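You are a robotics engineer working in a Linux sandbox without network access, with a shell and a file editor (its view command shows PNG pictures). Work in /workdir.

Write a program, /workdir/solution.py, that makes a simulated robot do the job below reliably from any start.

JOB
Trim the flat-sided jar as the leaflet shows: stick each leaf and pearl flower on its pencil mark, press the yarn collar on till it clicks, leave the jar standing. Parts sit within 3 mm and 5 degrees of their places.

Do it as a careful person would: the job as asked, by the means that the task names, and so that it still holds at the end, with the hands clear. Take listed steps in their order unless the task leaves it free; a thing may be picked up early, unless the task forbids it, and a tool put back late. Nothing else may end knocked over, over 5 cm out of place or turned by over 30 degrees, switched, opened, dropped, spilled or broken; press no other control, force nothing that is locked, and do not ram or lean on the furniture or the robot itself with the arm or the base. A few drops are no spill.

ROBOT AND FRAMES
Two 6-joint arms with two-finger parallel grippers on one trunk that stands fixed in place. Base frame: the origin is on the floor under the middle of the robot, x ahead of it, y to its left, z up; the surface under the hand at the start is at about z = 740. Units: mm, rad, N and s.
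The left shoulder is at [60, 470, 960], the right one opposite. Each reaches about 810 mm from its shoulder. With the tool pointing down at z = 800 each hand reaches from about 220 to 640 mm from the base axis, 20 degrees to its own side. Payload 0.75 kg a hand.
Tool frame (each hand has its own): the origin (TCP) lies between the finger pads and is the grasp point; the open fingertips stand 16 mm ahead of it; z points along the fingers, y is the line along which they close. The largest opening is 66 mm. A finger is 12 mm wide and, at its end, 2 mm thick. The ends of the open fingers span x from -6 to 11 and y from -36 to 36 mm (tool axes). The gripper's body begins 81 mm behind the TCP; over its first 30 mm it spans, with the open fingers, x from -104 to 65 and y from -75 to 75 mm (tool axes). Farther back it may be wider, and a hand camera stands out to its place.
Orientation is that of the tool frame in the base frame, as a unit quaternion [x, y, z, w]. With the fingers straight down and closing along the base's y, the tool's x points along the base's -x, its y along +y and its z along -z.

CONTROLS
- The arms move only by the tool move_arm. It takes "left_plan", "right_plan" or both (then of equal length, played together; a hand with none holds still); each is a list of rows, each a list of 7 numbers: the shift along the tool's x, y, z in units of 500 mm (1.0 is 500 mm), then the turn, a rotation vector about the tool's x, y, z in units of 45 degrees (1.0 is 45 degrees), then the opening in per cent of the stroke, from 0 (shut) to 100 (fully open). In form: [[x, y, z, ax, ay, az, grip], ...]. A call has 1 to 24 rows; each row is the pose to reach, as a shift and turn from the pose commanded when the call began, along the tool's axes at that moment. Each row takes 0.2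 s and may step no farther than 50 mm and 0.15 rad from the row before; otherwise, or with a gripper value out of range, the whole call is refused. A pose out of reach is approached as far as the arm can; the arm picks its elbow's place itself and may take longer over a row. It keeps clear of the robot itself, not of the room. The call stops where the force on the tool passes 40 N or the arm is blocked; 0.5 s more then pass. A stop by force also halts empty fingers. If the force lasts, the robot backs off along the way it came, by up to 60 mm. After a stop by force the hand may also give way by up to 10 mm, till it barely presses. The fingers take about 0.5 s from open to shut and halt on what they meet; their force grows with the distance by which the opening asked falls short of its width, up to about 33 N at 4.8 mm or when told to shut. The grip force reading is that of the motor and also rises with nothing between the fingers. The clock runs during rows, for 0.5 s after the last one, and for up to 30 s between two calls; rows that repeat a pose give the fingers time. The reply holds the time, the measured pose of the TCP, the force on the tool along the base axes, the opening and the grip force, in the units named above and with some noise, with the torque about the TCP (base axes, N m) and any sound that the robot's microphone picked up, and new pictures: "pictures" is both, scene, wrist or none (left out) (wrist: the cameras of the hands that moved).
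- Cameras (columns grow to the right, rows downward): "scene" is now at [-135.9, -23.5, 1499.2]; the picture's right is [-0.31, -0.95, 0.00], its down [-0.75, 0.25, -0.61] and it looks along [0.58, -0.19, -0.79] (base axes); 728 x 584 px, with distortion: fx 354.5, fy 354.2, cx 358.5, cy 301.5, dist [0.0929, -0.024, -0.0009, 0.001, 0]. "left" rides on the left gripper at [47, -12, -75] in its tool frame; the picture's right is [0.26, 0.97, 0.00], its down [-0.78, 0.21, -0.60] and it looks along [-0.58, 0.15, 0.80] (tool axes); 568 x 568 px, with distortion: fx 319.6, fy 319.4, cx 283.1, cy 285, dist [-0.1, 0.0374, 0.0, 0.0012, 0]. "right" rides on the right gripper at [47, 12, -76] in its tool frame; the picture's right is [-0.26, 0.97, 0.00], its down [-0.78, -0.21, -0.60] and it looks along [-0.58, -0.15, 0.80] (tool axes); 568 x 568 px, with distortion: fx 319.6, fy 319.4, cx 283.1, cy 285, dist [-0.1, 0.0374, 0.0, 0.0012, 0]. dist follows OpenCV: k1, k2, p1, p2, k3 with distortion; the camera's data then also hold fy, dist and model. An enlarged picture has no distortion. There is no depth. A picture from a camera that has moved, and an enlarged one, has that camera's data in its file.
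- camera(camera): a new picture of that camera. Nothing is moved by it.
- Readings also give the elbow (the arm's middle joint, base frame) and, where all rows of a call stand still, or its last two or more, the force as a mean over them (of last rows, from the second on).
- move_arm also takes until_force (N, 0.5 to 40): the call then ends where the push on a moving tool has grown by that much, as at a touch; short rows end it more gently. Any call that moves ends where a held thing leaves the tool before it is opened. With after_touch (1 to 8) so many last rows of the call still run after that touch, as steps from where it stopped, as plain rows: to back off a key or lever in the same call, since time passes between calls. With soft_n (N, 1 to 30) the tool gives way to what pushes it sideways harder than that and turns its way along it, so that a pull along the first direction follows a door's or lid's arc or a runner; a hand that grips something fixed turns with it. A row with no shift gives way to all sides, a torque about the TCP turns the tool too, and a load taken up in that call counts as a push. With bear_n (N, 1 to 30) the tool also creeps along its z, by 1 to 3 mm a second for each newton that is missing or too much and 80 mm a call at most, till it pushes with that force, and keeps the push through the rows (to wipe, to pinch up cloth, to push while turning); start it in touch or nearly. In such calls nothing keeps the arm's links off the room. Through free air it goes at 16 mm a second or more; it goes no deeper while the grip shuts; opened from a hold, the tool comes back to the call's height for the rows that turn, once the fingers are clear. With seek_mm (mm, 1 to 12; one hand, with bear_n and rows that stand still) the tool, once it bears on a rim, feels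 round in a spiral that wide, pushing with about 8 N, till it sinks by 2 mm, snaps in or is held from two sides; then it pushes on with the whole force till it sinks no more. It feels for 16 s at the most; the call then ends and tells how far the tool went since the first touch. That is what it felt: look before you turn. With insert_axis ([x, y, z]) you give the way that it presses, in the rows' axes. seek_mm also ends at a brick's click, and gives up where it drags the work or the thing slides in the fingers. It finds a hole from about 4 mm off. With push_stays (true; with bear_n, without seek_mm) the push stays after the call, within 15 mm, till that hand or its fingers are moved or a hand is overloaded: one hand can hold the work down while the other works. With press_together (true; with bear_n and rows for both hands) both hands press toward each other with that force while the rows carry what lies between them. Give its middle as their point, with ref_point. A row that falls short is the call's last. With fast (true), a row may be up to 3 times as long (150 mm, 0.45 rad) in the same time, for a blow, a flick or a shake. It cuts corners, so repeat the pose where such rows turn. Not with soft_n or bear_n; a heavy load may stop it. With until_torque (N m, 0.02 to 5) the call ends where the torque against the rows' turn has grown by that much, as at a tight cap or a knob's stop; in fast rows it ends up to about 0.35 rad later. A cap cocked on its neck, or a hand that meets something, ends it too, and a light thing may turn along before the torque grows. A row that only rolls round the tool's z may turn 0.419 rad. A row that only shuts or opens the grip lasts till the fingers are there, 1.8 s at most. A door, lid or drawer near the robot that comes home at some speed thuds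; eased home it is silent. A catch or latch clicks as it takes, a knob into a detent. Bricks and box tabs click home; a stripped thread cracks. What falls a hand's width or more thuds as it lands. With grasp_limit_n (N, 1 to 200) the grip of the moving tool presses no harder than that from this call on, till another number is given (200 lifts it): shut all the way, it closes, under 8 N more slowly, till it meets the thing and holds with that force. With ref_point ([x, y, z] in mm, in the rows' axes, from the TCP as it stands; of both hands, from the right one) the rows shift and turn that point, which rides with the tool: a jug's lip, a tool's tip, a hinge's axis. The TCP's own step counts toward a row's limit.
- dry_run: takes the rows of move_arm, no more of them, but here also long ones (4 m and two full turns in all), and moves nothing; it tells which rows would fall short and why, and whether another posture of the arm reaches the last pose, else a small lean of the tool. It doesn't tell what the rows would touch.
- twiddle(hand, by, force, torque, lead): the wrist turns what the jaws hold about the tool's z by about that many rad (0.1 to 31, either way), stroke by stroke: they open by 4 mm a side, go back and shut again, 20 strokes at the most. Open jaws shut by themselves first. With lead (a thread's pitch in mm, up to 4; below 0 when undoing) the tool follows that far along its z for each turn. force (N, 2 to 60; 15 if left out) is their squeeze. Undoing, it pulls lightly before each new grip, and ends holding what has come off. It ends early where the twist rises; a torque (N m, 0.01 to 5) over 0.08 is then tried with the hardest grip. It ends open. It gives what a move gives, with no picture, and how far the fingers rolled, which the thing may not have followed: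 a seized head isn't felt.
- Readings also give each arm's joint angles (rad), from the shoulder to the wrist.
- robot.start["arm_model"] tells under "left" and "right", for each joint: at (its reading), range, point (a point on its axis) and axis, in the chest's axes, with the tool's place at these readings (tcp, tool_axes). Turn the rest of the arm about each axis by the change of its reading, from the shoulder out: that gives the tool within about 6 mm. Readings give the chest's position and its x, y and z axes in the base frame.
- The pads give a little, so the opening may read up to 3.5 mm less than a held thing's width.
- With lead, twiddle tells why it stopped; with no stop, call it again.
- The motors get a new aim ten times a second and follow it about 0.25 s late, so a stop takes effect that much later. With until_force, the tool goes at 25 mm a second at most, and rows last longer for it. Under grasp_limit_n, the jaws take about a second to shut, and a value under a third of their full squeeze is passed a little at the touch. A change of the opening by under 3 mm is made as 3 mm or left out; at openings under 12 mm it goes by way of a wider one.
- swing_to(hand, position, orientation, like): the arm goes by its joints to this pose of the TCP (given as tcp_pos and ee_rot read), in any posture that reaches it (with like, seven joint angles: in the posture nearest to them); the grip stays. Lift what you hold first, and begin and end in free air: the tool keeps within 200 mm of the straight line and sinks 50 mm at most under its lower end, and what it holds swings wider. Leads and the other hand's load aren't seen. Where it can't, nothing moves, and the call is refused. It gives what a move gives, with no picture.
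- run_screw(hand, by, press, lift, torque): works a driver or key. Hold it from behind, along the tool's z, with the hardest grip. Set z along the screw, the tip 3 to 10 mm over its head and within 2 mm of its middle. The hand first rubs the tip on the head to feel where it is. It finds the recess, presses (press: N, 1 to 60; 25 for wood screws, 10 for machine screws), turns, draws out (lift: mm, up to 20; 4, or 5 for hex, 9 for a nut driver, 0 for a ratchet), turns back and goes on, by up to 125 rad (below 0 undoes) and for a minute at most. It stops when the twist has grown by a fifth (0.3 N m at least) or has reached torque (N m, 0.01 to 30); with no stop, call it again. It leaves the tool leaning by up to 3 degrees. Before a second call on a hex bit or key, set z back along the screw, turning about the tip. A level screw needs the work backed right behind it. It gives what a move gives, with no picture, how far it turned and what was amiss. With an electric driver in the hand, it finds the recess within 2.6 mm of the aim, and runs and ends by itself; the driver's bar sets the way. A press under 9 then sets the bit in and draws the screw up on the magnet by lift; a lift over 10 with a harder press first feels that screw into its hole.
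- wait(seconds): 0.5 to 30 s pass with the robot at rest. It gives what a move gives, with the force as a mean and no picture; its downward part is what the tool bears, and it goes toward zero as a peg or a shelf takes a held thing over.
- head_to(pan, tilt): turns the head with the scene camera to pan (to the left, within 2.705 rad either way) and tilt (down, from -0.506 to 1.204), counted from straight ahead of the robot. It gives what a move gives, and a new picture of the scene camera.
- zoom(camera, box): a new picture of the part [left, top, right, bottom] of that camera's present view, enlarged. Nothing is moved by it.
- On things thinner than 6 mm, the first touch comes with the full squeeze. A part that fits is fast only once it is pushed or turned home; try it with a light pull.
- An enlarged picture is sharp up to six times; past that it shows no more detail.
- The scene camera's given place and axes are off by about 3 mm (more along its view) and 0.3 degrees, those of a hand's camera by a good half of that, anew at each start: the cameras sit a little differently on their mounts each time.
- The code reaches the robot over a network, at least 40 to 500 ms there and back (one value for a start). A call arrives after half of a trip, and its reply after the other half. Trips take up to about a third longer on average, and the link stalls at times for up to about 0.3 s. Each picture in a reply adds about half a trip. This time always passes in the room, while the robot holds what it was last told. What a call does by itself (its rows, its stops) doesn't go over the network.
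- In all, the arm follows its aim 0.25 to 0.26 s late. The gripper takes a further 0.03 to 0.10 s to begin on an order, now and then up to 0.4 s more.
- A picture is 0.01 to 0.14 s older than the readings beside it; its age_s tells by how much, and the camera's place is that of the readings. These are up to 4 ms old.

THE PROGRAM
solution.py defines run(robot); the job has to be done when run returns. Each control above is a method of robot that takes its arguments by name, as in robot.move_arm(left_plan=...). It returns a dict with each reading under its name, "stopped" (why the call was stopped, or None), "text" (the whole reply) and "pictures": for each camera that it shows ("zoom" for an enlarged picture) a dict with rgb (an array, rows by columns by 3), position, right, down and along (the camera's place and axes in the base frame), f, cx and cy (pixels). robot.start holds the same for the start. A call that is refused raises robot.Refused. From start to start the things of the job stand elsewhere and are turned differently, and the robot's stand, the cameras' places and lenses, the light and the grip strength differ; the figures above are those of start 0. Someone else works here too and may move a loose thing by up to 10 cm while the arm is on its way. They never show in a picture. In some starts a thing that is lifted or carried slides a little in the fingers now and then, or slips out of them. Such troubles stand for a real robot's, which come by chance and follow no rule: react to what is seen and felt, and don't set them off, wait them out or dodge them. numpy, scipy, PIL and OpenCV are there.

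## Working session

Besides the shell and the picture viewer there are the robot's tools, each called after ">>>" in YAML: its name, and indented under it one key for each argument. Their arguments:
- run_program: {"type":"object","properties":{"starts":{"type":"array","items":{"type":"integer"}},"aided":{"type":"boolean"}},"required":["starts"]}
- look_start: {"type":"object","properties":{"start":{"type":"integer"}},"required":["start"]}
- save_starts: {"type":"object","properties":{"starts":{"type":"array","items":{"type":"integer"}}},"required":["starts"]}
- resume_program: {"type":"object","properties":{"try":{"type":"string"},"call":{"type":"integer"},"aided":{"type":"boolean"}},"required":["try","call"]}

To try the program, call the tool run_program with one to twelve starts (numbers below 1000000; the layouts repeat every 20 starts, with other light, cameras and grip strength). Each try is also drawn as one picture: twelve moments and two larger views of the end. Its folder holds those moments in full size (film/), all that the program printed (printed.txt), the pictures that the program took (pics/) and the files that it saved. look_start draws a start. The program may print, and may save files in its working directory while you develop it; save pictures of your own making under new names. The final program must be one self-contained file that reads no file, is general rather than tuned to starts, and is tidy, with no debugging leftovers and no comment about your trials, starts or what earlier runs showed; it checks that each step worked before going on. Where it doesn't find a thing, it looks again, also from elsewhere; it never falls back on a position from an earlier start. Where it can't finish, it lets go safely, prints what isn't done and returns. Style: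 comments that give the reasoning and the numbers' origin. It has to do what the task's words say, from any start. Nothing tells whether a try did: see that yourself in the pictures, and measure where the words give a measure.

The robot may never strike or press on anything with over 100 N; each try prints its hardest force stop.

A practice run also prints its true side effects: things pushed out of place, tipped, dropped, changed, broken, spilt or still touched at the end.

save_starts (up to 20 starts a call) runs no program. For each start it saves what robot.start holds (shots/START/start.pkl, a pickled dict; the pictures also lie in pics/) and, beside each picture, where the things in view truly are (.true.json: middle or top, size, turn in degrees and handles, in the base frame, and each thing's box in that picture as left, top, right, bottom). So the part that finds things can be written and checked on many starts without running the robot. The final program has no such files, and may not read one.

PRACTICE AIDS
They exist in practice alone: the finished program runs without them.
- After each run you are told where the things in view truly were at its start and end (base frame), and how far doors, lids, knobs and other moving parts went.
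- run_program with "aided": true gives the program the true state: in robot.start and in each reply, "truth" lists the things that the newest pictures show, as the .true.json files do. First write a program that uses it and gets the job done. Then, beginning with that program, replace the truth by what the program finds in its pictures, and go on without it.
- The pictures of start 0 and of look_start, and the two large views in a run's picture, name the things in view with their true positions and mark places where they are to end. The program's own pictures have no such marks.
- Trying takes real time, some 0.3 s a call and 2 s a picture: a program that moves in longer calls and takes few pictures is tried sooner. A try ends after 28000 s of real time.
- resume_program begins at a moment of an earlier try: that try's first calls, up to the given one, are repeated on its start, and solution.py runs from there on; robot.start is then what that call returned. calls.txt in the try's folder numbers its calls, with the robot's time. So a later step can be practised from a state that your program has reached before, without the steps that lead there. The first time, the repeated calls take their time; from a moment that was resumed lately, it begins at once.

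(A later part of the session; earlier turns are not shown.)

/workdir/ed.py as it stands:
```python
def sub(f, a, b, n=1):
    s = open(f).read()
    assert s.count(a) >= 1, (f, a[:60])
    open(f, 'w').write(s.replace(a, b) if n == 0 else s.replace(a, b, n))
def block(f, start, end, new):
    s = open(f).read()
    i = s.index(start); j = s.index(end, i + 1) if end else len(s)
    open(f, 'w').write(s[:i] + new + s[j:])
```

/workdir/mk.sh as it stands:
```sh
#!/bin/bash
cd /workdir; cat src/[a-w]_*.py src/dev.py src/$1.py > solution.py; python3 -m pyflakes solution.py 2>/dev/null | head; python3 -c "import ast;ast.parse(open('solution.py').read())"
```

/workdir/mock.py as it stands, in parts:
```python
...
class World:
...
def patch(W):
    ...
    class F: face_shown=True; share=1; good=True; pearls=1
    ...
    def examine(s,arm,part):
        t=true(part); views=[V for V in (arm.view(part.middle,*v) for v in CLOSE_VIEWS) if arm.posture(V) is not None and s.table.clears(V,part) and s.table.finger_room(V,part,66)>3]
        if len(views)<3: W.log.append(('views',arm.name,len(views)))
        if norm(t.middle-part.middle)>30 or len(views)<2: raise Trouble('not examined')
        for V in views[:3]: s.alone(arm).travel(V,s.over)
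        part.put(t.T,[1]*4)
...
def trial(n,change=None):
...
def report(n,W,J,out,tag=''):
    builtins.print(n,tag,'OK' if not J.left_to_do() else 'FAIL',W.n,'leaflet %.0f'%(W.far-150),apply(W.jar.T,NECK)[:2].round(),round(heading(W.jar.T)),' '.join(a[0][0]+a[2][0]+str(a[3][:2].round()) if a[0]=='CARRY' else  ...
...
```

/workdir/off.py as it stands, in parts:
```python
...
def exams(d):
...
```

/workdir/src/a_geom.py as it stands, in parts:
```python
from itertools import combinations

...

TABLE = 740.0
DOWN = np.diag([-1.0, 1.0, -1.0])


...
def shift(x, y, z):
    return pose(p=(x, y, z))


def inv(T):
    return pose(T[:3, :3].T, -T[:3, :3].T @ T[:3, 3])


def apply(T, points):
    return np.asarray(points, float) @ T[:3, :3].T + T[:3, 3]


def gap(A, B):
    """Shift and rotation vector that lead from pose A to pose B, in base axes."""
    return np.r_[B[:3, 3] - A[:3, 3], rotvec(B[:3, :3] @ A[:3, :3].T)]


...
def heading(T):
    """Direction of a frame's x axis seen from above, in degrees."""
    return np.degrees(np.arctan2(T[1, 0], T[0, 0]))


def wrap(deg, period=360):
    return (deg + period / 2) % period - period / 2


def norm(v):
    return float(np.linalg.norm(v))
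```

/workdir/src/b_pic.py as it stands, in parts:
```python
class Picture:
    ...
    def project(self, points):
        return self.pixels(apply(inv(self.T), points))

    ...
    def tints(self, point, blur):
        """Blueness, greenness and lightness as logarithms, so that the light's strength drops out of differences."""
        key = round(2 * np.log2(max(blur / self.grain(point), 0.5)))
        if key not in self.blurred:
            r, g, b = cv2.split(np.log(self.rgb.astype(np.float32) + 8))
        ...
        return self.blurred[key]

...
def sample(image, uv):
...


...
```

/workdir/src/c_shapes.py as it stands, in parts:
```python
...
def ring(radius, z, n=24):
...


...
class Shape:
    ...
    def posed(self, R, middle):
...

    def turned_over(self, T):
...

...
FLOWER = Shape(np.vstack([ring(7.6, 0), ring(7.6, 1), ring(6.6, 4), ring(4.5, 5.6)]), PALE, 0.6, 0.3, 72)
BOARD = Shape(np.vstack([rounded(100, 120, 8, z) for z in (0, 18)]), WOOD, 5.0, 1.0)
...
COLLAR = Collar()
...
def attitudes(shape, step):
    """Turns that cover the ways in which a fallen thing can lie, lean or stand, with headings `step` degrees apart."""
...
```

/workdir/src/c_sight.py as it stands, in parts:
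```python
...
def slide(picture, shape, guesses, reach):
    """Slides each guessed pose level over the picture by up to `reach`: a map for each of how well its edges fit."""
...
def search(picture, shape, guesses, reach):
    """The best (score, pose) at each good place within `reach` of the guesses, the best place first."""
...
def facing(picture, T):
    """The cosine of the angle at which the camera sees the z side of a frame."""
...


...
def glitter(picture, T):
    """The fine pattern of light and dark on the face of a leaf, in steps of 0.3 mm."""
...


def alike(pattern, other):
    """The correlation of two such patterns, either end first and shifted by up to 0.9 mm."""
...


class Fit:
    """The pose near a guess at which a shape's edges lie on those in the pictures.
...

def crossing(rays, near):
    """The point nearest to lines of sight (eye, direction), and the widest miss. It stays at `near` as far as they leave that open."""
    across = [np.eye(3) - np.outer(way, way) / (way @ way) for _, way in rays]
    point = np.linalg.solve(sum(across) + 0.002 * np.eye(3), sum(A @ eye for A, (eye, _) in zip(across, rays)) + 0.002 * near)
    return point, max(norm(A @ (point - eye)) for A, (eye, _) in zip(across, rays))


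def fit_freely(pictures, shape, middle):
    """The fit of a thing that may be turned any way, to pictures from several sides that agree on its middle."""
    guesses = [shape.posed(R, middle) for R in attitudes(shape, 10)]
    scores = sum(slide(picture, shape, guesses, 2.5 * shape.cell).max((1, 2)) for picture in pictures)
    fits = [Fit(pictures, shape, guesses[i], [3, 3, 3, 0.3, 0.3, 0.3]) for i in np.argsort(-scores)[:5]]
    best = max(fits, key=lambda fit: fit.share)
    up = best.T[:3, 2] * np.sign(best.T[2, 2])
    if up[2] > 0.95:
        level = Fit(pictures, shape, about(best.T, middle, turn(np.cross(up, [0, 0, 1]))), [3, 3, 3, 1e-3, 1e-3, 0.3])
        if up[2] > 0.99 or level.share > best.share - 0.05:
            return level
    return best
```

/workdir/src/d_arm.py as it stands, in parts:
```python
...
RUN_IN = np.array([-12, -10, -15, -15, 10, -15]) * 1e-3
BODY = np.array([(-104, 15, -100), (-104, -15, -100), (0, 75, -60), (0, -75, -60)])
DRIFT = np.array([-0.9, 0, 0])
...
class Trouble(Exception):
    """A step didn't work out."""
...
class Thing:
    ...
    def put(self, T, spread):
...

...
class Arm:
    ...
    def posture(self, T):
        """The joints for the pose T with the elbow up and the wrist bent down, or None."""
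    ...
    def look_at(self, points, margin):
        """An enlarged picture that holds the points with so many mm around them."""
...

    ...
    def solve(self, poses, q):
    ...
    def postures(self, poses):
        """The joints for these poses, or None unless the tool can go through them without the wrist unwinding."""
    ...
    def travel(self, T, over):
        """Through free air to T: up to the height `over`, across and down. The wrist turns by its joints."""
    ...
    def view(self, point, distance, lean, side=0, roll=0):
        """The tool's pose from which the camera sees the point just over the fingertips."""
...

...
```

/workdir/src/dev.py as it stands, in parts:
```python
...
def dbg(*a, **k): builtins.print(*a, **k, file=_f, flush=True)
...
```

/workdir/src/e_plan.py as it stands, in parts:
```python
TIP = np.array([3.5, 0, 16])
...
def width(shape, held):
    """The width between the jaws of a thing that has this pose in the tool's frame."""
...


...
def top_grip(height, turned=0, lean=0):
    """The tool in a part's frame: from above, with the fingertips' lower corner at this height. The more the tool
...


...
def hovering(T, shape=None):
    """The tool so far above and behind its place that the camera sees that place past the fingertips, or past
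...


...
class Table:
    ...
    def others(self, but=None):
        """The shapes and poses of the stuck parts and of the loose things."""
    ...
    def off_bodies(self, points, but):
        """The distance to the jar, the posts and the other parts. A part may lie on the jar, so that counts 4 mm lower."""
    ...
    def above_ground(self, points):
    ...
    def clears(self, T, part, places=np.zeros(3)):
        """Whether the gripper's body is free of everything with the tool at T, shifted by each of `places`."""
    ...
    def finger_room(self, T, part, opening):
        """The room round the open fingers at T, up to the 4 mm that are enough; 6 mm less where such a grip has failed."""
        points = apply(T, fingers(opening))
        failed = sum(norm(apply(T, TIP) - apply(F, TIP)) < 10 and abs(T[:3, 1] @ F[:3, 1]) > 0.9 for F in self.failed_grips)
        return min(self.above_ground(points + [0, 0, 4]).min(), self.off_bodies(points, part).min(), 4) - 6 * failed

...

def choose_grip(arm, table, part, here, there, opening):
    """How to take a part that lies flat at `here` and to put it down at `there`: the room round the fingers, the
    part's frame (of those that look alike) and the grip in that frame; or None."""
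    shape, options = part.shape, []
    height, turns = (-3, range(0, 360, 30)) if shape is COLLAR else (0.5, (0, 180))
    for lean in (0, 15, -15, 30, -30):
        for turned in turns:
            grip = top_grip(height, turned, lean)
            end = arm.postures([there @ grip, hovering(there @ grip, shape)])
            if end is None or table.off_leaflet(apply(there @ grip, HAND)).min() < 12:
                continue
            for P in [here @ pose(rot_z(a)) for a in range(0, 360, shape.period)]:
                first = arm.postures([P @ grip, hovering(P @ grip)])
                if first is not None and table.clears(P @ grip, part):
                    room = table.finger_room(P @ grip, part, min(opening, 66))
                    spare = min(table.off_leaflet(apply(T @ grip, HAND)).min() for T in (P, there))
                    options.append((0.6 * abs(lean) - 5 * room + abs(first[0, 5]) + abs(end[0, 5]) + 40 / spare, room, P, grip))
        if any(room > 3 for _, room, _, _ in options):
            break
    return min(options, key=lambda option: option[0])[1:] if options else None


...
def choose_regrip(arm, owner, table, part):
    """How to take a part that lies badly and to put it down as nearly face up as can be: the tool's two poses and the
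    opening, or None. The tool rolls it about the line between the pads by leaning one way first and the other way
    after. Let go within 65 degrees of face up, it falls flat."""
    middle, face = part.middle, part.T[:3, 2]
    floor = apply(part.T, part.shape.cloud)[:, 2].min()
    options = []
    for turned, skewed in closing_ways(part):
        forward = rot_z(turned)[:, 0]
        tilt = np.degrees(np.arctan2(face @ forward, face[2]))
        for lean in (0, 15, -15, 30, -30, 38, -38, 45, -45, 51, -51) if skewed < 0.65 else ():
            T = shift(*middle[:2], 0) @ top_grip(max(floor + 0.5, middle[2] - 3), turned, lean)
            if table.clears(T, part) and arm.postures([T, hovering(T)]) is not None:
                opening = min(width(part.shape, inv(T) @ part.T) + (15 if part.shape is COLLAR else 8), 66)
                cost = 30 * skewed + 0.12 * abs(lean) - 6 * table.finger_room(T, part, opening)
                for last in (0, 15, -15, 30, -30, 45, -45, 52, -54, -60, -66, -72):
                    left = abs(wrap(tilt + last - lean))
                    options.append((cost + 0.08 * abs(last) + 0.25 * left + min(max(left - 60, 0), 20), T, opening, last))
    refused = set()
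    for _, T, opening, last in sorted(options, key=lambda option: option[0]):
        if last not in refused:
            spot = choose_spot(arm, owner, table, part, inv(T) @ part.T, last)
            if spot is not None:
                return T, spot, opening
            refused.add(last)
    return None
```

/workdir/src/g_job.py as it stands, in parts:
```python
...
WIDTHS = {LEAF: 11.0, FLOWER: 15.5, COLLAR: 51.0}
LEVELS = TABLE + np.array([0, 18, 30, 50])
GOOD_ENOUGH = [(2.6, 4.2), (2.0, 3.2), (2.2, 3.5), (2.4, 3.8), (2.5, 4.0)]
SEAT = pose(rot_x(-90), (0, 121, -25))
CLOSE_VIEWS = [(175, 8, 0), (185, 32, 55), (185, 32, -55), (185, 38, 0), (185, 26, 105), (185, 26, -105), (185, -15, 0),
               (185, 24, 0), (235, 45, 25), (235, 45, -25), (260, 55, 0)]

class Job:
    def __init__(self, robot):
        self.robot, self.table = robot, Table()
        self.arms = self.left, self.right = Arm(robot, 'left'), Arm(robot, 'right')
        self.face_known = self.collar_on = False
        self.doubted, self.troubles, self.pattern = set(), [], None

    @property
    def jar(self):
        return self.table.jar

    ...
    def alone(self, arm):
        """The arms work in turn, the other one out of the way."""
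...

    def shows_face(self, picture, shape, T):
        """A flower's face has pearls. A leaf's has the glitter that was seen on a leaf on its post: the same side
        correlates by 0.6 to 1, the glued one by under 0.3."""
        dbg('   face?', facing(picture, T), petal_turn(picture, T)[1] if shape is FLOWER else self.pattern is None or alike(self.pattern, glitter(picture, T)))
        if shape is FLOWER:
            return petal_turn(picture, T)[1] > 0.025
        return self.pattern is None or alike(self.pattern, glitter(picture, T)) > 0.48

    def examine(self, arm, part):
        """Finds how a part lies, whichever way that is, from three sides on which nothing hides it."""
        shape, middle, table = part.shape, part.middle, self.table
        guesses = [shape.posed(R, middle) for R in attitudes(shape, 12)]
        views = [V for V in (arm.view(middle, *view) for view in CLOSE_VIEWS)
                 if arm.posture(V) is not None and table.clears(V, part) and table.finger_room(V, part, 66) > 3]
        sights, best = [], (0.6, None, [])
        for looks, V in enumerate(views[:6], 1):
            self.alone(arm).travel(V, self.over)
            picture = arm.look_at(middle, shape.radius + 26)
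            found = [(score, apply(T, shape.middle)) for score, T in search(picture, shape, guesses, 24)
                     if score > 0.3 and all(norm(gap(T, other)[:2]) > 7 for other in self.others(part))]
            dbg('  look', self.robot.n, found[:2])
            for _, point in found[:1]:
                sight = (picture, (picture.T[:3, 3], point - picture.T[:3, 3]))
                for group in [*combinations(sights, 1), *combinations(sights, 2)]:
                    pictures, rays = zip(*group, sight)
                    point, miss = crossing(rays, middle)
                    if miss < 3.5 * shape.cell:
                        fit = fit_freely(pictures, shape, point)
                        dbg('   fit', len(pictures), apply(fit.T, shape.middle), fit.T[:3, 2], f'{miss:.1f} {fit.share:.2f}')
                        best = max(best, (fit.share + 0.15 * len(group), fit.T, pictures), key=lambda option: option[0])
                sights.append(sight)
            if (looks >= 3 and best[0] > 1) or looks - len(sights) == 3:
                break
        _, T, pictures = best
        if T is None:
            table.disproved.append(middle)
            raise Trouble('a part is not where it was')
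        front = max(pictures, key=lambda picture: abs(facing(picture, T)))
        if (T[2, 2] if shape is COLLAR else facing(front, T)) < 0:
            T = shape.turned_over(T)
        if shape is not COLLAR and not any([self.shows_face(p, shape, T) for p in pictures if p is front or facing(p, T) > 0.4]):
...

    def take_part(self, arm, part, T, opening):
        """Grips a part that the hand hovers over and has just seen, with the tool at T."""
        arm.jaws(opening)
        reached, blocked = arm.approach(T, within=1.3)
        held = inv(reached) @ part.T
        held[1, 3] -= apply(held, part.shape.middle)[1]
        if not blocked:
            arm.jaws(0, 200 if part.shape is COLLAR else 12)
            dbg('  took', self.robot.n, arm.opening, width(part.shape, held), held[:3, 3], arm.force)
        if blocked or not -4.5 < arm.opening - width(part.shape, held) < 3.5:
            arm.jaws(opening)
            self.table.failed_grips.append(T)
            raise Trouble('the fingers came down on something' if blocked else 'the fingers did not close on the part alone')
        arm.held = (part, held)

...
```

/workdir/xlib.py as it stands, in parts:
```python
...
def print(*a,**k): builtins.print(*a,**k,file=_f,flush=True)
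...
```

```bash
cd /workdir && python3 - <<'EOF'
from ed import *
sub('src/d_arm.py',"(0, 75, -60), (0, -75, -60)])","(0, 75, -60), (0, -75, -60), (65, 0, -85),\n                 (45, 0, -200), (-45, 0, -200), (0, 45, -200), (0, -45, -200)])")
sub('src/a_geom.py',"TABLE = 740.0\n","TABLE = 740.0\nLEVELS = TABLE + np.array([0, 18, 30, 50])\n")
sub('src/g_job.py',"LEVELS = TABLE + np.array([0, 18, 30, 50])\n","")
block('src/c_sight.py','def fit_freely(',None,'''def fit_freely(pictures, shape, middle):
    """The pose of a thing that may be turned any way, from pictures that agree on its middle, and the share of its
    edges that fit. Most things fall flat, and nearly all touch one of the levels, so such poses count for more."""
    guesses = [shape.posed(R, middle) for R in attitudes(shape, 10)]
    order = np.argsort(-sum(slide(picture, shape, guesses, 2.5 * shape.cell).max((1, 2)) for picture in pictures))
    flat, options = next(i for i in order if abs(guesses[i][2, 2]) > 0.999), []
    for i, slack, bonus in [(flat, 1e-4, 0.1)] + [(i, 0.3, 0) for i in order[:4]]:
        fit = Fit(pictures, shape, guesses[i], [3, 3, 3, slack, slack, 0.3])
        sink = min(LEVELS - apply(fit.T, shape.cloud)[:, 2].min(), key=abs)
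        dbg('     option', fit.T[:3, 2], f'{sink:.1f} {fit.share:.2f}')
        options.append((fit.share + bonus, shift(0, 0, sink) @ fit.T) if abs(sink) < 4.5 else (fit.share + bonus - 0.1, fit.T))
    return max(options, key=lambda option: option[0])


def mottling(picture, T):
    """How unevenly light the middle of a flower is."""
    points = apply(T, np.array([ring(r, 3, 30) for r in (1.5, 2.5, 3.5, 4.5)]))
    return sample(picture.tints(T[:3, 3], 0.3), picture.project(points))[..., 2].std()


''')
f='src/e_plan.py'
sub(f,'def choose_grip(','''def close_views(arm, table, part):
    """Poses for looking at a part: first straight down, where nothing hides it, then along free lines of sight that
    differ by 40 degrees or as much as the arm can manage."""
    views = []
    for lean, side in [(lean, side) for lean in (-14, -2, 12, 26, 42) for side in range(-150, 151, 30)]:
        V = arm.view(part.middle, 180 + 2 * max(lean - 20, 0), lean, side)
        if arm.postures([V]) is not None and table.clears(V, part) and table.finger_room(V, part, 66) > 3:
            way = (V @ arm.mount)[:3, 3] - part.middle
            ray = part.middle + np.outer([12, 18, 26, 40, 70], way / norm(way))
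            free = min(table.above_ground(ray).min(), table.off_bodies(ray, part).min(), 7)
            views.append((V, way / norm(way), 4 * free - 0.02 * abs(side)))
    chosen = []
    while views and len(chosen) < 6:
        angles = [np.degrees(np.arccos(max(way @ other for _, other, _ in chosen))) if chosen else -np.degrees(np.arccos(way[2]))
                  for _, way, _ in views]
        chosen.append(views.pop(np.argmax(np.minimum(angles, 40) + [merit for _, _, merit in views])))
        views = [view for view in views if view[1] @ chosen[-1][1] < 0.97]
    return [V for V, _, _ in chosen]


def choose_grip(''')
sub(f,"norm(apply(T, TIP) - apply(F, TIP)) < 10 and abs(T[:3, 1] @ F[:3, 1]) > 0.9 for F","norm(apply(T, TIP) - apply(F, TIP)) < 10 and abs(T[:3, 1] @ F[:3, 1]) > 0.9 and T[:3, 2] @ F[:3, 2] > 0.98\n                     for F")
block(f,"            T = shift(*middle[:2], 0) @ top_grip(max","    refused = set()",'''            centred = shift(*middle[:2], 0) @ top_grip(max(floor + 0.5, middle[2] - 3), turned, lean)
            if not table.clears(centred, part) or arm.postures([centred, hovering(centred)]) is None:
                continue
            opening = min(width(part.shape, inv(centred) @ part.T) + (15 if part.shape is COLLAR else 8), 66)
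            for aside in (0, -2.5, 2.5) if abs(lean) < 20 else (0,):
                T = shift(*aside * forward) @ centred
                cost = 30 * skewed + 0.12 * abs(lean) + abs(aside) - 6 * table.finger_room(T, part, opening)
                for last in (0, 15, -15, 30, -30, 45, -45, 52, -54, -60, -66, -72):
                    left = abs(wrap(tilt + last - lean))
                    options.append((cost + 0.08 * abs(last) + 0.25 * left + min(max(left - 60, 0), 20), T, opening, last))
''')
f='src/g_job.py'
block(f,'CLOSE_VIEWS =','\n\nclass Job','')
block(f,'    def shows_face(','    def take_part(','''    def shows_face(self, picture, shape, T):
        """A flower's pearls mottle it by about 0.18; its glued side is plain. A leaf's face has the glitter that was
        seen on a leaf on its post: that correlates by 0.5 to 1, the glued side by 0.3 at most."""
        dbg('   face?', facing(picture, T), mottling(picture, T) if shape is FLOWER else self.pattern is None or alike(self.pattern, glitter(picture, T)))
        if shape is FLOWER:
            return mottling(picture, T) > 0.08
        return self.pattern is None or alike(self.pattern, glitter(picture, T)) > 0.45

    def examine(self, arm, part):
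        """Finds how a part lies, whichever way that is, from three sides on which nothing hides it."""
        shape, middle, table = part.shape, part.middle, self.table
        guesses = [shape.posed(R, middle) for R in attitudes(shape, 12)]
        sights, best = [], (0.6, None, [])
        for looks, V in enumerate(close_views(arm, table, part), 1):
            self.alone(arm).travel(V, self.over)
            picture = arm.look_at(middle, shape.radius + 26)
            found = [(score, apply(T, shape.middle)) for score, T in search(picture, shape, guesses, 24)
                     if score > 0.3 and all(norm(gap(T, other)[:2]) > 7 for other in self.others(part))]
            dbg('  look', self.robot.n, found[:2])
            for _, point in found[:1]:
                sight = (picture, (picture.T[:3, 3], point - picture.T[:3, 3]))
                for group in [*combinations(sights, 1), *combinations(sights, 2)]:
                    pictures, rays = zip(*group, sight)
                    point, miss = crossing(rays, middle)
                    if miss < 3.5 * shape.cell:
                        share, T = fit_freely(pictures, shape, point)
                        dbg('   fit', len(pictures), apply(T, shape.middle), T[:3, 2], f'{miss:.1f} {share:.2f}')
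                        best = max(best, (share + 0.25 * (len(pictures) == 3), T, pictures), key=lambda option: option[0])
                sights.append(sight)
            if (len(best[2]) == 3 and best[0] > 1.1) or looks - len(sights) == 3:
                break
        _, T, pictures = best
        if T is None:
            table.disproved.append(middle)
            raise Trouble('a part is not where it was')
        front = max(pictures, key=lambda picture: abs(facing(picture, T)))
        if (T[2, 2] if shape is COLLAR else facing(front, T)) < 0:
            T = shape.turned_over(T)
        if shape is not COLLAR and not any([self.shows_face(p, shape, T) for p in pictures if p is front or facing(p, T) > 0.6]):
            T = shape.turned_over(T)
        part.put(T, (3, 3, 2, 1.0 if shape is FLOWER else 0.1))
        before = table.boards
        table.boards = [Fit(pictures, BOARD, B, [5, 5, 0.1, 1e-3, 1e-3, 0.005], (2, 1, 0.5, 0.3)).T for B in table.boards]
        dbg(' EXAMINED', self.robot.n, arm.name, shape.kind, part.middle, T[:3, 2], f'{heading(T):.0f} {best[0]:.2f}', sum(gap(a, b)[:2] for a, b in zip(before, table.boards)))

    def hover_over(self, arm, part, T):
        """Hovers over the grip T on an examined part, and gives that grip as it should be by the look from there.
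        Where a board or the jar hides the part from there, the fingers have to tell."""
        arm.travel(hovering(T), self.over + 40)
        picture = arm.look_at(part.middle, part.shape.radius + 12)
        fit = Fit([picture], part.shape, part.T, [2, 2, 1.2, 0.02, 0.02, 0.02], (6, 4, 2.5, 1.5, 1, 0.7))
        moved = apply(fit.T, part.shape.middle) - part.middle
        dbg('  over', self.robot.n, moved, fit.share)
        if fit.share > 0.7 and norm(moved) < 6:
            part.T = shift(*moved) @ part.T
            return shift(*moved) @ T
        ray = np.linspace(part.middle, picture.T[:3, 3], 20)[2:]
        if min(self.table.above_ground(ray).min(), self.table.off_bodies(ray, part).min()) > 6 and fit.share < 0.5:
            self.table.failed_grips.append(T)
            raise Trouble('a part is not where it was')
        return T

''')
sub('mock.py',"[V for V in (arm.view(part.middle,*v) for v in CLOSE_VIEWS) if arm.posture(V) is not None and s.table.clears(V,part) and s.table.finger_room(V,part,66)>3]","close_views(arm,s.table,part); W.views=getattr(W,'views',[])+[[round(np.degrees(np.arccos(((V@arm.mount)[2,3]-part.middle[2])/norm((V@arm.mount)[:3,3]-part.middle)))) for V in views]]")
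EOF
cat > t_ex.py <<'EOF'
from off import *
import off
off.dbg=lambda *a:0
for d in sys.argv[1:]:
  for c,P,sh in exams(d):
    g=[sh.posed(R,c['prior']) for R in attitudes(sh,12)]; S=[]
    for p in P:
        f=[apply(T,sh.middle) for s,T in search(p,sh,g,24) if s>.3 and all(norm(gap(T,o)[:2])>7 for o in c['others'])]
        if f: S.append((p,(p.T[:3,3],f[0]-p.T[:3,3])))
    if len(S)<2: print(P[0].n,'few'); continue
    ps,rays=zip(*S[:3]); pt,miss=crossing(rays,c['prior']); t=time.time(); s,T=fit_freely(ps,sh,pt); tr=c['truth']
    print(P[0].n,len(ps),f'{miss:.1f} {s:.2f}',apply(T,sh.middle)-tr['centre'],'tilt %.0f'%np.degrees(np.arccos(min(1,abs(T[2,2])))),tr['tilt'],'%.1fs'%(time.time()-t))
EOF
python3 t_ex.py 037_start100 037_start101 | head -24 & python3 - <<'EOF'
from mock import *
W,J,out=trial(1); report(1,W,J,out); print(W.views)
EOF
wait
```

```text
1  OK 204 leaflet -150 [332.  -2.] 30 bed 356,-86,30 0s Cr[ 368. -108.] Tr Tr Cr[332.  -2.] Rl 0 to -45 []
[[4, 40, 56, 56, 40, 56], [4, 40, 56, 56, 40, 56]]
79 2 0.2 0.96 [-1.87 -1.37  5.64] tilt 88 0 0.7s
98 2 0.4 0.98 [-2.59 -1.71  8.36] tilt 85 0 0.7s
118 2 1.6 0.96 [-0.73 -2.05  6.02] tilt 64 0 0.7s
137 2 0.2 0.95 [-1.3  -2.09  5.96] tilt 64 0 0.7s
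156 2 0.4 0.97 [-3.05 -1.5   5.67] tilt 80 0 0.7s
176 2 0.1 0.93 [-3.88 -2.86  4.81] tilt 87 0 0.7s
196 2 1.6 0.99 [-1.75 -2.58  6.46] tilt 64 0 0.7s
205 3 0.9 1.02 [-0.15 -0.92 -0.15] tilt 0 0 1.0s
228 2 0.1 0.93 [-2.6  -2.76  5.62] tilt 63 0 0.7s
75 3 1.4 0.95 [ 1.08 -1.07 -0.15] tilt 0 0 1.0s
108 3 1.2 0.86 [ 1.45 -1.52 -0.15] tilt 0 0 1.0s
130 3 2.9 0.79 [ 2.61 -0.65  0.5 ] tilt 90 90 1.0s
165 3 2.5 0.98 [ 1.34 -1.11 -0.15] tilt 0 0 1.0s
192 3 2.3 1.05 [ 2.2  -0.69 -0.15] tilt 0 0 1.0s
223 3 0.7 0.97 [ 1.43 -1.18 -0.15] tilt 0 0 1.0s
247 3 2.4 1.00 [ 1.03 -0.79 -0.15] tilt 0 180 1.0s
267 3 1.1 0.91 [ 2.34 -0.56 -0.15] tilt 0 0 1.0s
290 3 1.4 0.91 [ 2.11 -0.86 -0.15] tilt 0 0 1.0s
313 3 0.6 0.98 [ 2.61 -0.82 -0.15] tilt 0 0 1.0s
332 3 1.7 1.00 [ 1.84 -0.9  -0.15] tilt 0 0 1.0s
367 3 1.2 0.97 [-4.36 -1.15 -0.2 ] tilt 0 0 0.5s
395 3 1.5 0.94 [-1.06 -0.35 -0.2 ] tilt 0 0 0.5s
422 3 1.2 0.99 [-0.33 -0.16 -0.2 ] tilt 0 0 0.5s
449 3 1.1 0.99 [-0.77 -0.45 -0.2 ] tilt 0 0 0.5s
```

```bash
cd /workdir && python3 - <<'EOF'
from ed import *
block('src/c_sight.py','def crossing(','    guesses = [shape.posed(R, middle) for R in attitudes(shape, 10)]','''def crossing(sights, near):
    """Where lines of sight (picture, point on the line) cross, or `near` as far as they leave that open. Also copies
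    of the pictures with the cameras shifted so that the lines meet exactly, and the largest of these shifts."""
    ways = [point - picture.T[:3, 3] for picture, point in sights]
    across = [np.eye(3) - np.outer(way, way) / (way @ way) for way in ways]
    middle = near + np.linalg.solve(sum(across) + 0.002 * np.eye(3), sum(A @ (point - near) for A, (_, point) in zip(across, sights)))
    misses = [A @ (middle - point) for A, (_, point) in zip(across, sights)]
    pictures = [copy(picture) for picture, _ in sights]
    for picture, miss in zip(pictures, misses):
        picture.T = shift(*miss) @ picture.T
    return middle, pictures, max(map(norm, misses))


def fit_freely(pictures, shape, middle):
    """The pose of a thing that may be turned any way, from pictures that agree on its middle, and the share of its
    edges that fit. Most things fall flat, and nearly all touch one of the levels, so such poses count for more."""
''')
sub('src/a_geom.py','from itertools','from copy import copy\nfrom itertools')
block('src/g_job.py',"                sight = (picture, (picture.T","                        share, T =",'''                for group in [*combinations(sights, 1), *combinations(sights, 2)]:
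                    centre, pictures, miss = crossing([*group, (picture, point)], middle)
                    if miss < 2.6 + shape.cell:
''')
sub('src/g_job.py',"fit_freely(pictures, shape, point)","fit_freely(pictures, shape, centre)")
sub('src/g_job.py',"sights.append(sight)","sights.append((picture, point))")
sub('t_ex.py',"S.append((p,(p.T[:3,3],f[0]-p.T[:3,3])))","S.append((p,f[0]))")
sub('t_ex.py',"ps,rays=zip(*S[:3]); pt,miss=crossing(rays,c['prior']);","pt,ps,miss=crossing(S[:3],c['prior']); O=[]; off.dbg=lambda *a:O.append('%.0f:%s'%(np.degrees(np.arccos(min(1,abs(a[1][2])))),a[2]));")
sub('t_ex.py',"'%.1fs'%(time.time()-t))","O)")
EOF
python3 t_ex.py 037_start101 | head -14
```

```text
75 3 1.4 0.86 [ 0.79 -0.82  1.59] tilt 19 0 ['0:2.1 0.68', '4:2.1 0.67', '13:4.0 0.78', '28:3.6 0.80', '19:2.1 0.86']
108 3 1.2 0.86 [ 2.76 -1.13 -0.15] tilt 0 0 ['0:2.5 0.76', '57:-5.4 0.83', '31:-4.6 0.76', '3:2.6 0.77', '3:2.6 0.77']
130 3 2.9 0.87 [ 0.88 -0.8   0.57] tilt 86 90 ['0:-3.9 0.43', '86:0.9 0.87', '86:0.9 0.87', '86:0.9 0.86', '86:0.9 0.87']
165 3 2.5 0.82 [ 2.15 -0.51 -0.15] tilt 0 0 ['0:-0.0 0.72', '3:0.5 0.75', '35:4.0 0.78', '5:1.1 0.74', '47:3.7 0.76']
192 3 2.3 0.92 [ 2.97 -1.45 -0.15] tilt 0 0 ['0:-0.2 0.82', '1:0.0 0.82', '36:3.3 0.72', '87:3.8 0.77', '36:2.5 0.72']
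223 3 0.7 1.00 [ 1.48 -1.22 -0.15] tilt 0 0 ['0:0.1 0.90', '12:1.8 0.75', '2:0.4 0.93', '2:0.4 0.93', '27:3.2 0.90']
247 3 2.4 0.82 [ 3.55 -0.27 -0.15] tilt 0 180 ['0:0.1 0.72', '65:-6.5 0.77', '70:-7.8 0.85', '12:2.4 0.76', '69:-7.2 0.78']
267 3 1.1 0.93 [ 3.52 -0.85  2.92] tilt 39 0 ['0:0.5 0.75', '39:4.0 0.91', '37:3.9 0.92', '39:3.9 0.93', '63:-6.4 0.90']
290 3 1.4 0.93 [ 3.6  -0.95  2.79] tilt 34 0 ['0:0.4 0.83', '34:3.8 0.92', '5:1.0 0.79', '70:-5.8 0.94', '34:3.9 0.93']
313 3 0.6 0.85 [ 3.03 -1.3  -0.15] tilt 0 0 ['0:0.3 0.75', '27:5.3 0.82', '63:-6.5 0.83', '40:6.2 0.78', '19:5.8 0.80']
332 3 1.7 0.91 [ 0.41 -0.76 -0.15] tilt 0 0 ['0:-0.6 0.81', '0:-0.5 0.81', '25:3.4 0.85', '88:3.5 0.81', '21:3.1 0.78']
367 3 1.2 0.93 [-4.4  -1.04 -0.2 ] tilt 0 0 ['0:-1.2 0.83', '11:0.7 0.85', '10:0.6 0.87', '11:0.7 0.85', '11:0.7 0.86']
395 3 1.5 0.80 [-1.46 -1.35 -0.2 ] tilt 0 0 ['0:3.7 0.70', '11:4.8 0.74', '4:2.1 0.78', '10:1.7 0.71', '7:1.3 0.74']
422 3 1.2 0.72 [-0.21 -0.69 -4.87] tilt 0 0 ['0:4.7 0.72', '9:4.9 0.72', '11:1.8 0.70', '28:4.1 0.69', '25:5.6 0.75']
```

```bash
cd /workdir && python3 - <<'EOF'
from ed import *
block('src/c_sight.py','def crossing(','def mottling','''def crossing(sights, near):
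    """Where lines of sight (picture, point on the line) cross, or `near` as far as they leave that open; and the
    widest miss."""
    lines = [(point, point - picture.T[:3, 3]) for picture, point in sights]
    lines = [(point, np.eye(3) - np.outer(way, way) / (way @ way)) for point, way in lines]
    middle = near + np.linalg.solve(sum(A for _, A in lines) + 0.002 * np.eye(3), sum(A @ (point - near) for point, A in lines))
    return middle, max(norm(A @ (middle - point)) for point, A in lines)


def fit_freely(pictures, shape, middle):
    """The pose of a thing that may be turned any way, from pictures that agree on its middle, and a mark for it: the
    share of its edges that fit. Slanted outlines tell little about a small thing's tilt, so it counts for much if
    the steepest view shows it flat. Nearly all things touch one of the levels."""
    guesses = [shape.posed(R, middle) for R in attitudes(shape, 10)]
    order = np.argsort(-sum(slide(picture, shape, guesses, 2.5 * shape.cell).max((1, 2)) for picture in pictures))
    flat = [i for i in order if abs(guesses[i][2, 2]) > 0.999]
    above = Fit(pictures[:1], shape, guesses[flat[0]], [3, 3, 1, 1e-4, 1e-4, 0.3])
    bonus = 0.25 if above.share > 0.85 and abs(facing(pictures[0], above.T)) > 0.92 else 0.05
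    options = []
    for guess, slack, bonus in [(above.T, 1e-4, bonus)] + [(guesses[i], 0.3, 0) for i in order[:3]]:
        fit = Fit(pictures, shape, guess, [3, 3, 3, slack, slack, 0.3])
        sink = min(LEVELS - apply(fit.T, shape.cloud)[:, 2].min(), key=abs)
        dbg('     option', fit.T[:3, 2], f'{sink:.1f} {fit.share:.2f} {above.share:.2f}')
        options.append((fit.share + bonus, shift(0, 0, sink) @ fit.T) if abs(sink) < 5 else (fit.share + bonus - 0.1, fit.T))
    return max(options, key=lambda option: option[0])


''')
sub('src/a_geom.py','from copy import copy\n','')
sub('src/g_job.py',"centre, pictures, miss = crossing([*group, (picture, point)], middle)","centre, miss = crossing([*group, (picture, point)], middle)\n                    pictures = [other for other, _ in group] + [picture]")
sub('t_ex.py',"pt,ps,miss=crossing(S[:3],c['prior']);","pt,miss=crossing(S[:3],c['prior']); ps=[p for p,_ in S[:3]];")
EOF
python3 -m cProfile -o /tmp/prof rx.py 037_start101 >/dev/null; python3 - <<'EOF'
import pstats
s=pstats.Stats('/tmp/prof'); rows=[(v[3],v[0],k[2]) for k,v in s.stats.items() if k[0]=='<string>']
for t,n,name in sorted(rows,reverse=True)[:26]: print('%6.1f %6d %s'%(t,n,name),end=' | ')
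EOF
```

```text
 277.6      1 run |  277.5      1 work |  202.5   1590 slide |  166.2   1426 search |  161.2     15 survey |  150.4    113 scan |  114.9     18 stick |   99.5     17 set_right |   81.1     15 find_jar |   72.5     20 my_examine |   72.3     20 examine |   63.6 103971 <genexpr> |   60.3  76761 edges_in |   51.5     15 find_loose |   51.0     74 fit_freely |   50.9     46 find_loose |   37.5 109704 sample |   36.9    238 <genexpr> |   26.5  10852 edges |   22.9    710 __init__ |   21.5     14 choose_regrip |   21.1     15 find_leaflet |   20.3 169428 along |   20.2 100437 silhouette |   19.4   6171 measure |   18.6 104097 flatten | 
```

```bash
cd /workdir && ./mk.sh x13 && python3 mock3.py leaf-edge,flower-lean 3 | cut -c1-400
```

```text
leaf-edge 3 / 3 34s l -30>-66; |l 0>-66;l 0>-45; |l 30>-60;
flower-lean 3 / 3 29s r 38>-66; |r 0>-30;l 0>-45; |r 51>-66;
```

>>> run_program:
  starts: [100,102,103,105]
  aided: true

```text
start 100: the program ran to its end; ended at 609 s after 247 calls; force stops 0; side effects: none; picture: runs/038_start100/film.png
truly, at the start (base frame, mm): flat-sided jar middle [455.0, -100.0, 804.0], turned -90.0 degrees; glitter leaf middle [326.0, 132.0, 772.0], turned -92.0 degrees; glitter leaf middle [391.0, 130.0, 772.0], turned -92.0 degrees; glitter leaf middle [456.0, 128.0, 772.0], turned -92.0 degrees; large pearl flower middle [409.0, -325.0, 773.0], turned -80.0 degrees; large pearl flower middle [423.0, -399.0, 773.0], turned -63.0 degrees; large pearl flower middle [483.0, -312.0, 773.0], turned -46.0 degrees; yarn collar middle [468.0, 189.0, 766.0], turned -77.0 degrees; leaf board middle [392.0, 165.0, 755.0], turned -92.0 degrees; flower board middle [462.0, -362.0, 755.0], turned -80.0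 degrees; jar leaflet middle [710.0, 5.0, 873.0], turned -78.0 degrees
truly, at the end (base frame, mm): flat-sided jar middle [318.0, -41.0, 765.0], turned 31.0 degrees; glitter leaf middle [345.0, 24.0, 742.0], turned -178.0 degrees; glitter leaf middle [391.0, 130.0, 772.0], turned -92.0 degrees; glitter leaf middle [456.0, 128.0, 772.0], turned -92.0 degrees; large pearl flower middle [409.0, -325.0, 773.0], turned -80.0 degrees; large pearl flower middle [423.0, -399.0, 773.0], turned -63.0 degrees; large pearl flower middle [497.0, -386.0, 773.0], turned -29.0 degrees; yarn collar middle [468.0, 189.0, 766.0], turned -77.0 degrees; flower board middle [462.0, -362.0, 755.0], turned -80.0 degrees; leaf board middle [392.0, 165.0, 755.0], turned -92.0 degrees
Looking again: injected
Looking again: a pose is out of the left arm's reach
Looking again: a pose is out of the left arm's reach
Looking again: a pose is out of the left arm's reach
Looking again: a pose is out of the left arm's reach
Looking again: a pose is out of the left arm's reach
Looking again: a pose is out of the left arm's reach
Looking again: a pose is out of the left arm's reach
Looking again: a pose is out of the left arm's reach
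Not done: leaf 1, leaf 2, leaf 3, flower 4, flower 5, flower 6, flower 7, the collar

start 102: the program ran to its end; ended at 1424 s after 581 calls; force stops 0; side effects: none; picture: runs/038_start102/film.png
truly, at the start (base frame, mm): flat-sided jar middle [505.0, -50.0, 804.0], turned -90.0 degrees; glitter leaf middle [401.0, 195.0, 772.0], turned -79.0 degrees; glitter leaf middle [465.0, 208.0, 772.0], turned -79.0 degrees; glitter leaf middle [529.0, 220.0, 772.0], turned -79.0 degrees; large pearl flower middle [426.0, -208.0, 773.0], turned -101.0 degrees; large pearl flower middle [413.0, -282.0, 773.0], turned -84.0 degrees; large pearl flower middle [500.0, -222.0, 773.0], turned -67.0 degrees; large pearl flower middle [486.0, -296.0, 773.0], turned -50.0 degrees; yarn collar middle [343.0, 281.0, 766.0], turned -163.0 degrees; leaf board middle [458.0, 242.0, 755.0], turned -79.0 degrees; flower board middle [462.0, -261.0, 755.0], turned -101.0 degrees
truly, at the end (base frame, mm): flat-sided jar middle [367.0, -15.0, 765.0], turned 40.0 degrees; glitter leaf middle [342.0, -17.0, 792.0], turned -29.0 degrees; glitter leaf middle [356.0, -1.0, 792.0], turned 129.0 degrees; glitter leaf middle [372.0, 9.0, 792.0], turned -73.0 degrees; large pearl flower middle [424.0, -244.0, 761.0], turned 82.0 degrees; large pearl flower middle [412.0, -282.0, 773.0], turned -83.0 degrees; large pearl flower middle [500.0, -222.0, 773.0], turned -66.0 degrees; yarn collar middle [339.0, 284.0, 766.0], turned -164.0 degrees; flower board middle [462.0, -261.0, 755.0], turned -100.0 degrees; leaf board middle [454.0, 244.0, 755.0], turned -80.0 degrees
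Looking again: injected
Looking again: injected
Looking again: a part is not where it was
Looking again: a part is not where it was
Looking again: injected
Looking again: injected
Looking again: a part is not where it was
Looking again: a part is not where it was
Looking again: a part is not where it was
Looking again: a part is not where it was
Looking again: a part is not where it was
Looking again: a part is not where it was
Looking again: a part is not where it was
Looking again: a part is not where it was
Not done: flower 4, flower 5, flower 6, flower 7, the collar

start 103: the program ran to its end; ended at 1863 s after 840 calls; force stops 0; side effects: none; picture: runs/038_start103/film.png
truly, at the start (base frame, mm): flat-sided jar middle [505.0, -50.0, 804.0], turned -90.0 degrees; glitter leaf middle [387.0, 212.0, 772.0], turned -89.0 degrees; glitter leaf middle [452.0, 214.0, 772.0], turned -89.0 degrees; glitter leaf middle [517.0, 215.0, 772.0], turned -89.0 degrees; large pearl flower middle [430.0, -302.0, 773.0], turned -74.0 degrees; large pearl flower middle [450.0, -374.0, 773.0], turned -57.0 degrees; large pearl flower middle [502.0, -282.0, 773.0], turned -40.0 degrees; large pearl flower middle [522.0, -354.0, 773.0], turned -23.0 degrees; yarn collar middle [515.0, 284.0, 766.0], turned 114.0 degrees; flower board middle [485.0, -333.0, 755.0], turned -74.0 degrees; leaf board middle [451.0, 249.0, 755.0], turned -89.0 degrees
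truly, at the end (base frame, mm): flat-sided jar middle [372.0, -10.0, 765.0], turned 45.0 degrees; glitter leaf middle [348.0, -13.0, 792.0], turned -23.0 degrees; glitter leaf middle [359.0, 1.0, 792.0], turned 136.0 degrees; glitter leaf middle [374.0, 13.0, 792.0], turned -67.0 degrees; large pearl flower middle [374.0, -37.0, 793.0], turned 64.0 degrees; large pearl flower middle [393.0, -53.0, 793.0], turned -8.0 degrees; large pearl flower middle [399.0, -13.0, 793.0], turned 136.0 degrees; large pearl flower middle [655.0, -25.0, 747.0], turned 73.0 degrees; yarn collar middle [514.0, 284.0, 766.0], turned 113.0 degrees; flower board middle [484.0, -333.0, 755.0], turned -75.0 degrees; leaf board middle [449.0, 249.0, 755.0], turned -89.0 degrees
Looking again: injected
Looking again: injected
Looking again: injected
Looking again: injected
Looking again: injected
Looking again: the fingers came down on something
Looking again: injected
Looking again: injected
Looking again: no hand can get at a part
Looking again: no hand can get at a part
Looking again: no hand can get at a part
Looking again: no hand can get at a part
Looking again: no hand can get at a part
Looking again: no hand can get at a part
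Looking again: no hand can get at a part
Looking again: no hand can get at a part
Not done: flower 7, the collar

start 105: the program ran to its end; ended at 1540 s after 628 calls; force stops 0; side effects: none; picture: runs/038_start105/film.png
truly, at the start (base frame, mm): flat-sided jar middle [505.0, -150.0, 804.0], turned -90.0 degrees; glitter leaf middle [391.0, 131.0, 772.0], turned -106.0 degrees; glitter leaf middle [453.0, 113.0, 772.0], turned -106.0 degrees; glitter leaf middle [516.0, 95.0, 772.0], turned -106.0 degrees; large pearl flower middle [440.0, -368.0, 773.0], turned -91.0 degrees; large pearl flower middle [438.0, -443.0, 773.0], turned -74.0 degrees; large pearl flower middle [515.0, -370.0, 773.0], turned -57.0 degrees; large pearl flower middle [513.0, -445.0, 773.0], turned -40.0 degrees; yarn collar middle [534.0, 222.0, 766.0], turned -15.0 degrees; leaf board middle [463.0, 147.0, 755.0], turned -106.0 degrees; flower board middle [484.0, -414.0, 755.0], turned -91.0 degrees
truly, at the end (base frame, mm): flat-sided jar middle [363.0, -16.0, 765.0], turned 45.0 degrees; glitter leaf middle [338.0, -20.0, 792.0], turned 157.0 degrees; glitter leaf middle [350.0, -3.0, 792.0], turned 131.0 degrees; glitter leaf middle [367.0, 10.0, 792.0], turned -68.0 degrees; large pearl flower middle [366.0, -43.0, 793.0], turned -152.0 degrees; yarn collar middle [533.0, 223.0, 766.0], turned -15.0 degrees; flower board middle [483.0, -414.0, 755.0], turned -91.0 degrees; leaf board middle [462.0, 148.0, 755.0], turned -106.0 degrees
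Looking again: injected
Looking again: injected
Looking again: injected
Looking again: injected
Looking again: injected
Looking again: the right arm fell short: out of reach
Looking again: a part is not where it was
Looking again: a part is not where it was
Looking again: a part is not where it was
Looking again: a part is not where it was
Looking again: a part is not where it was
Looking again: a part is not where it was
Looking again: a part is not where it was
Not done: flower 5, flower 6, flower 7, the collar
```

```bash
cd /workdir && wc -l src/*.py && cat mk.sh lx.sh lg.sh && ls runs | tail -20
```

```text
    79 src/a_geom.py
   147 src/b_pic.py
   158 src/c_shapes.py
   253 src/c_sight.py
   378 src/d_arm.py
    49 src/dev.py
   324 src/e_plan.py
   119 src/f_scene.py
   620 src/g_job.py
    48 src/x1.py
    51 src/x10.py
    16 src/x11.py
    25 src/x12.py
    39 src/x13.py
   101 src/x2.py
   117 src/x3.py
   119 src/x4.py
    26 src/x5.py
     2 src/x6.py
    30 src/x7.py
    14 src/x8.py
    26 src/x9.py
  2741 total
#!/bin/bash
cd /workdir; cat src/[a-w]_*.py src/dev.py src/$1.py > solution.py; python3 -m pyflakes solution.py 2>/dev/null | head; python3 -c "import ast;ast.parse(open('solution.py').read())"
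#!/bin/bash
# lx.sh RUN [pattern] : recovery log
f=$(ls -d runs/$1* | tail -1)/dbg.txt
grep -E "${2:-INJECT|TROUBLE|EXAMINED|TRUE|REGRIP|took|put |over |OFF|pressed|face\?|loose\? True}" $f | sed -E "s/np\.(float64|float32|False_|True_)//g; s/array//g; s/([0-9]\.[0-9][0-9])[0-9]+/\1/g; s/  */ /g; s/\[ /[/g; s/ \]/]/g; s/'//g" | cut -c1-${W:-170}
#!/bin/bash
# lg.sh RUNGLOB [FROM TO] : compact log; without range only the main events
f=$(ls -d runs/$1* | tail -1)/dbg.txt
c() { sed -E 's/np\.(float64|False_|True_)//g; s/array//g; s/face 0.00 //; s/pearls 1.00//; s/swell [-0-9.]+//; s/([0-9]\.[0-9])[0-9]+/\1/g; s/  */ /g; s/\[ /[/g; s/ \]/]/g; s/\[(-?[0-9]+\.?[0-9]? ){5}-?[0-9]+\.?[0-9]?\] \[/[/' | cut -c1-${W:-150}; }
if [ -z "$2" ]; then grep -E 'TROUBLE|OFF|SURVEY|CARRY|TIP|COLLAR|END|LOST|NOT F|push|seated|trim' $f | c | sed -E 's/^SURVEY ([0-9]+ \[[^]]*\] [-0-9.]+).*/SURVEY \1/' | tr '\n' '|' ; echo
else awk -v a=$2 -v b=$3 '{ if (match($0,/(see [0-9]|took|set|hand|pressed|TROUBLE|SURVEY|STICK [0-9]|CARRY|TIP|COLLAR|collar|trim) [0-9]+ /)) { s=substr($0,RSTART,RLENGTH); n=split(s,p," "); cur=p[n] } if (cur>=a && cur<=b) print }' $f | c; fi
032_start102
032_start103
032_start104
032_start105
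032_start106
032_start107
032_start108
032_start109
032_start110
032_start111
033_start102
034_start102
035_start102
036_start102
037_start100
037_start101
038_start100
038_start102
038_start103
038_start105
```

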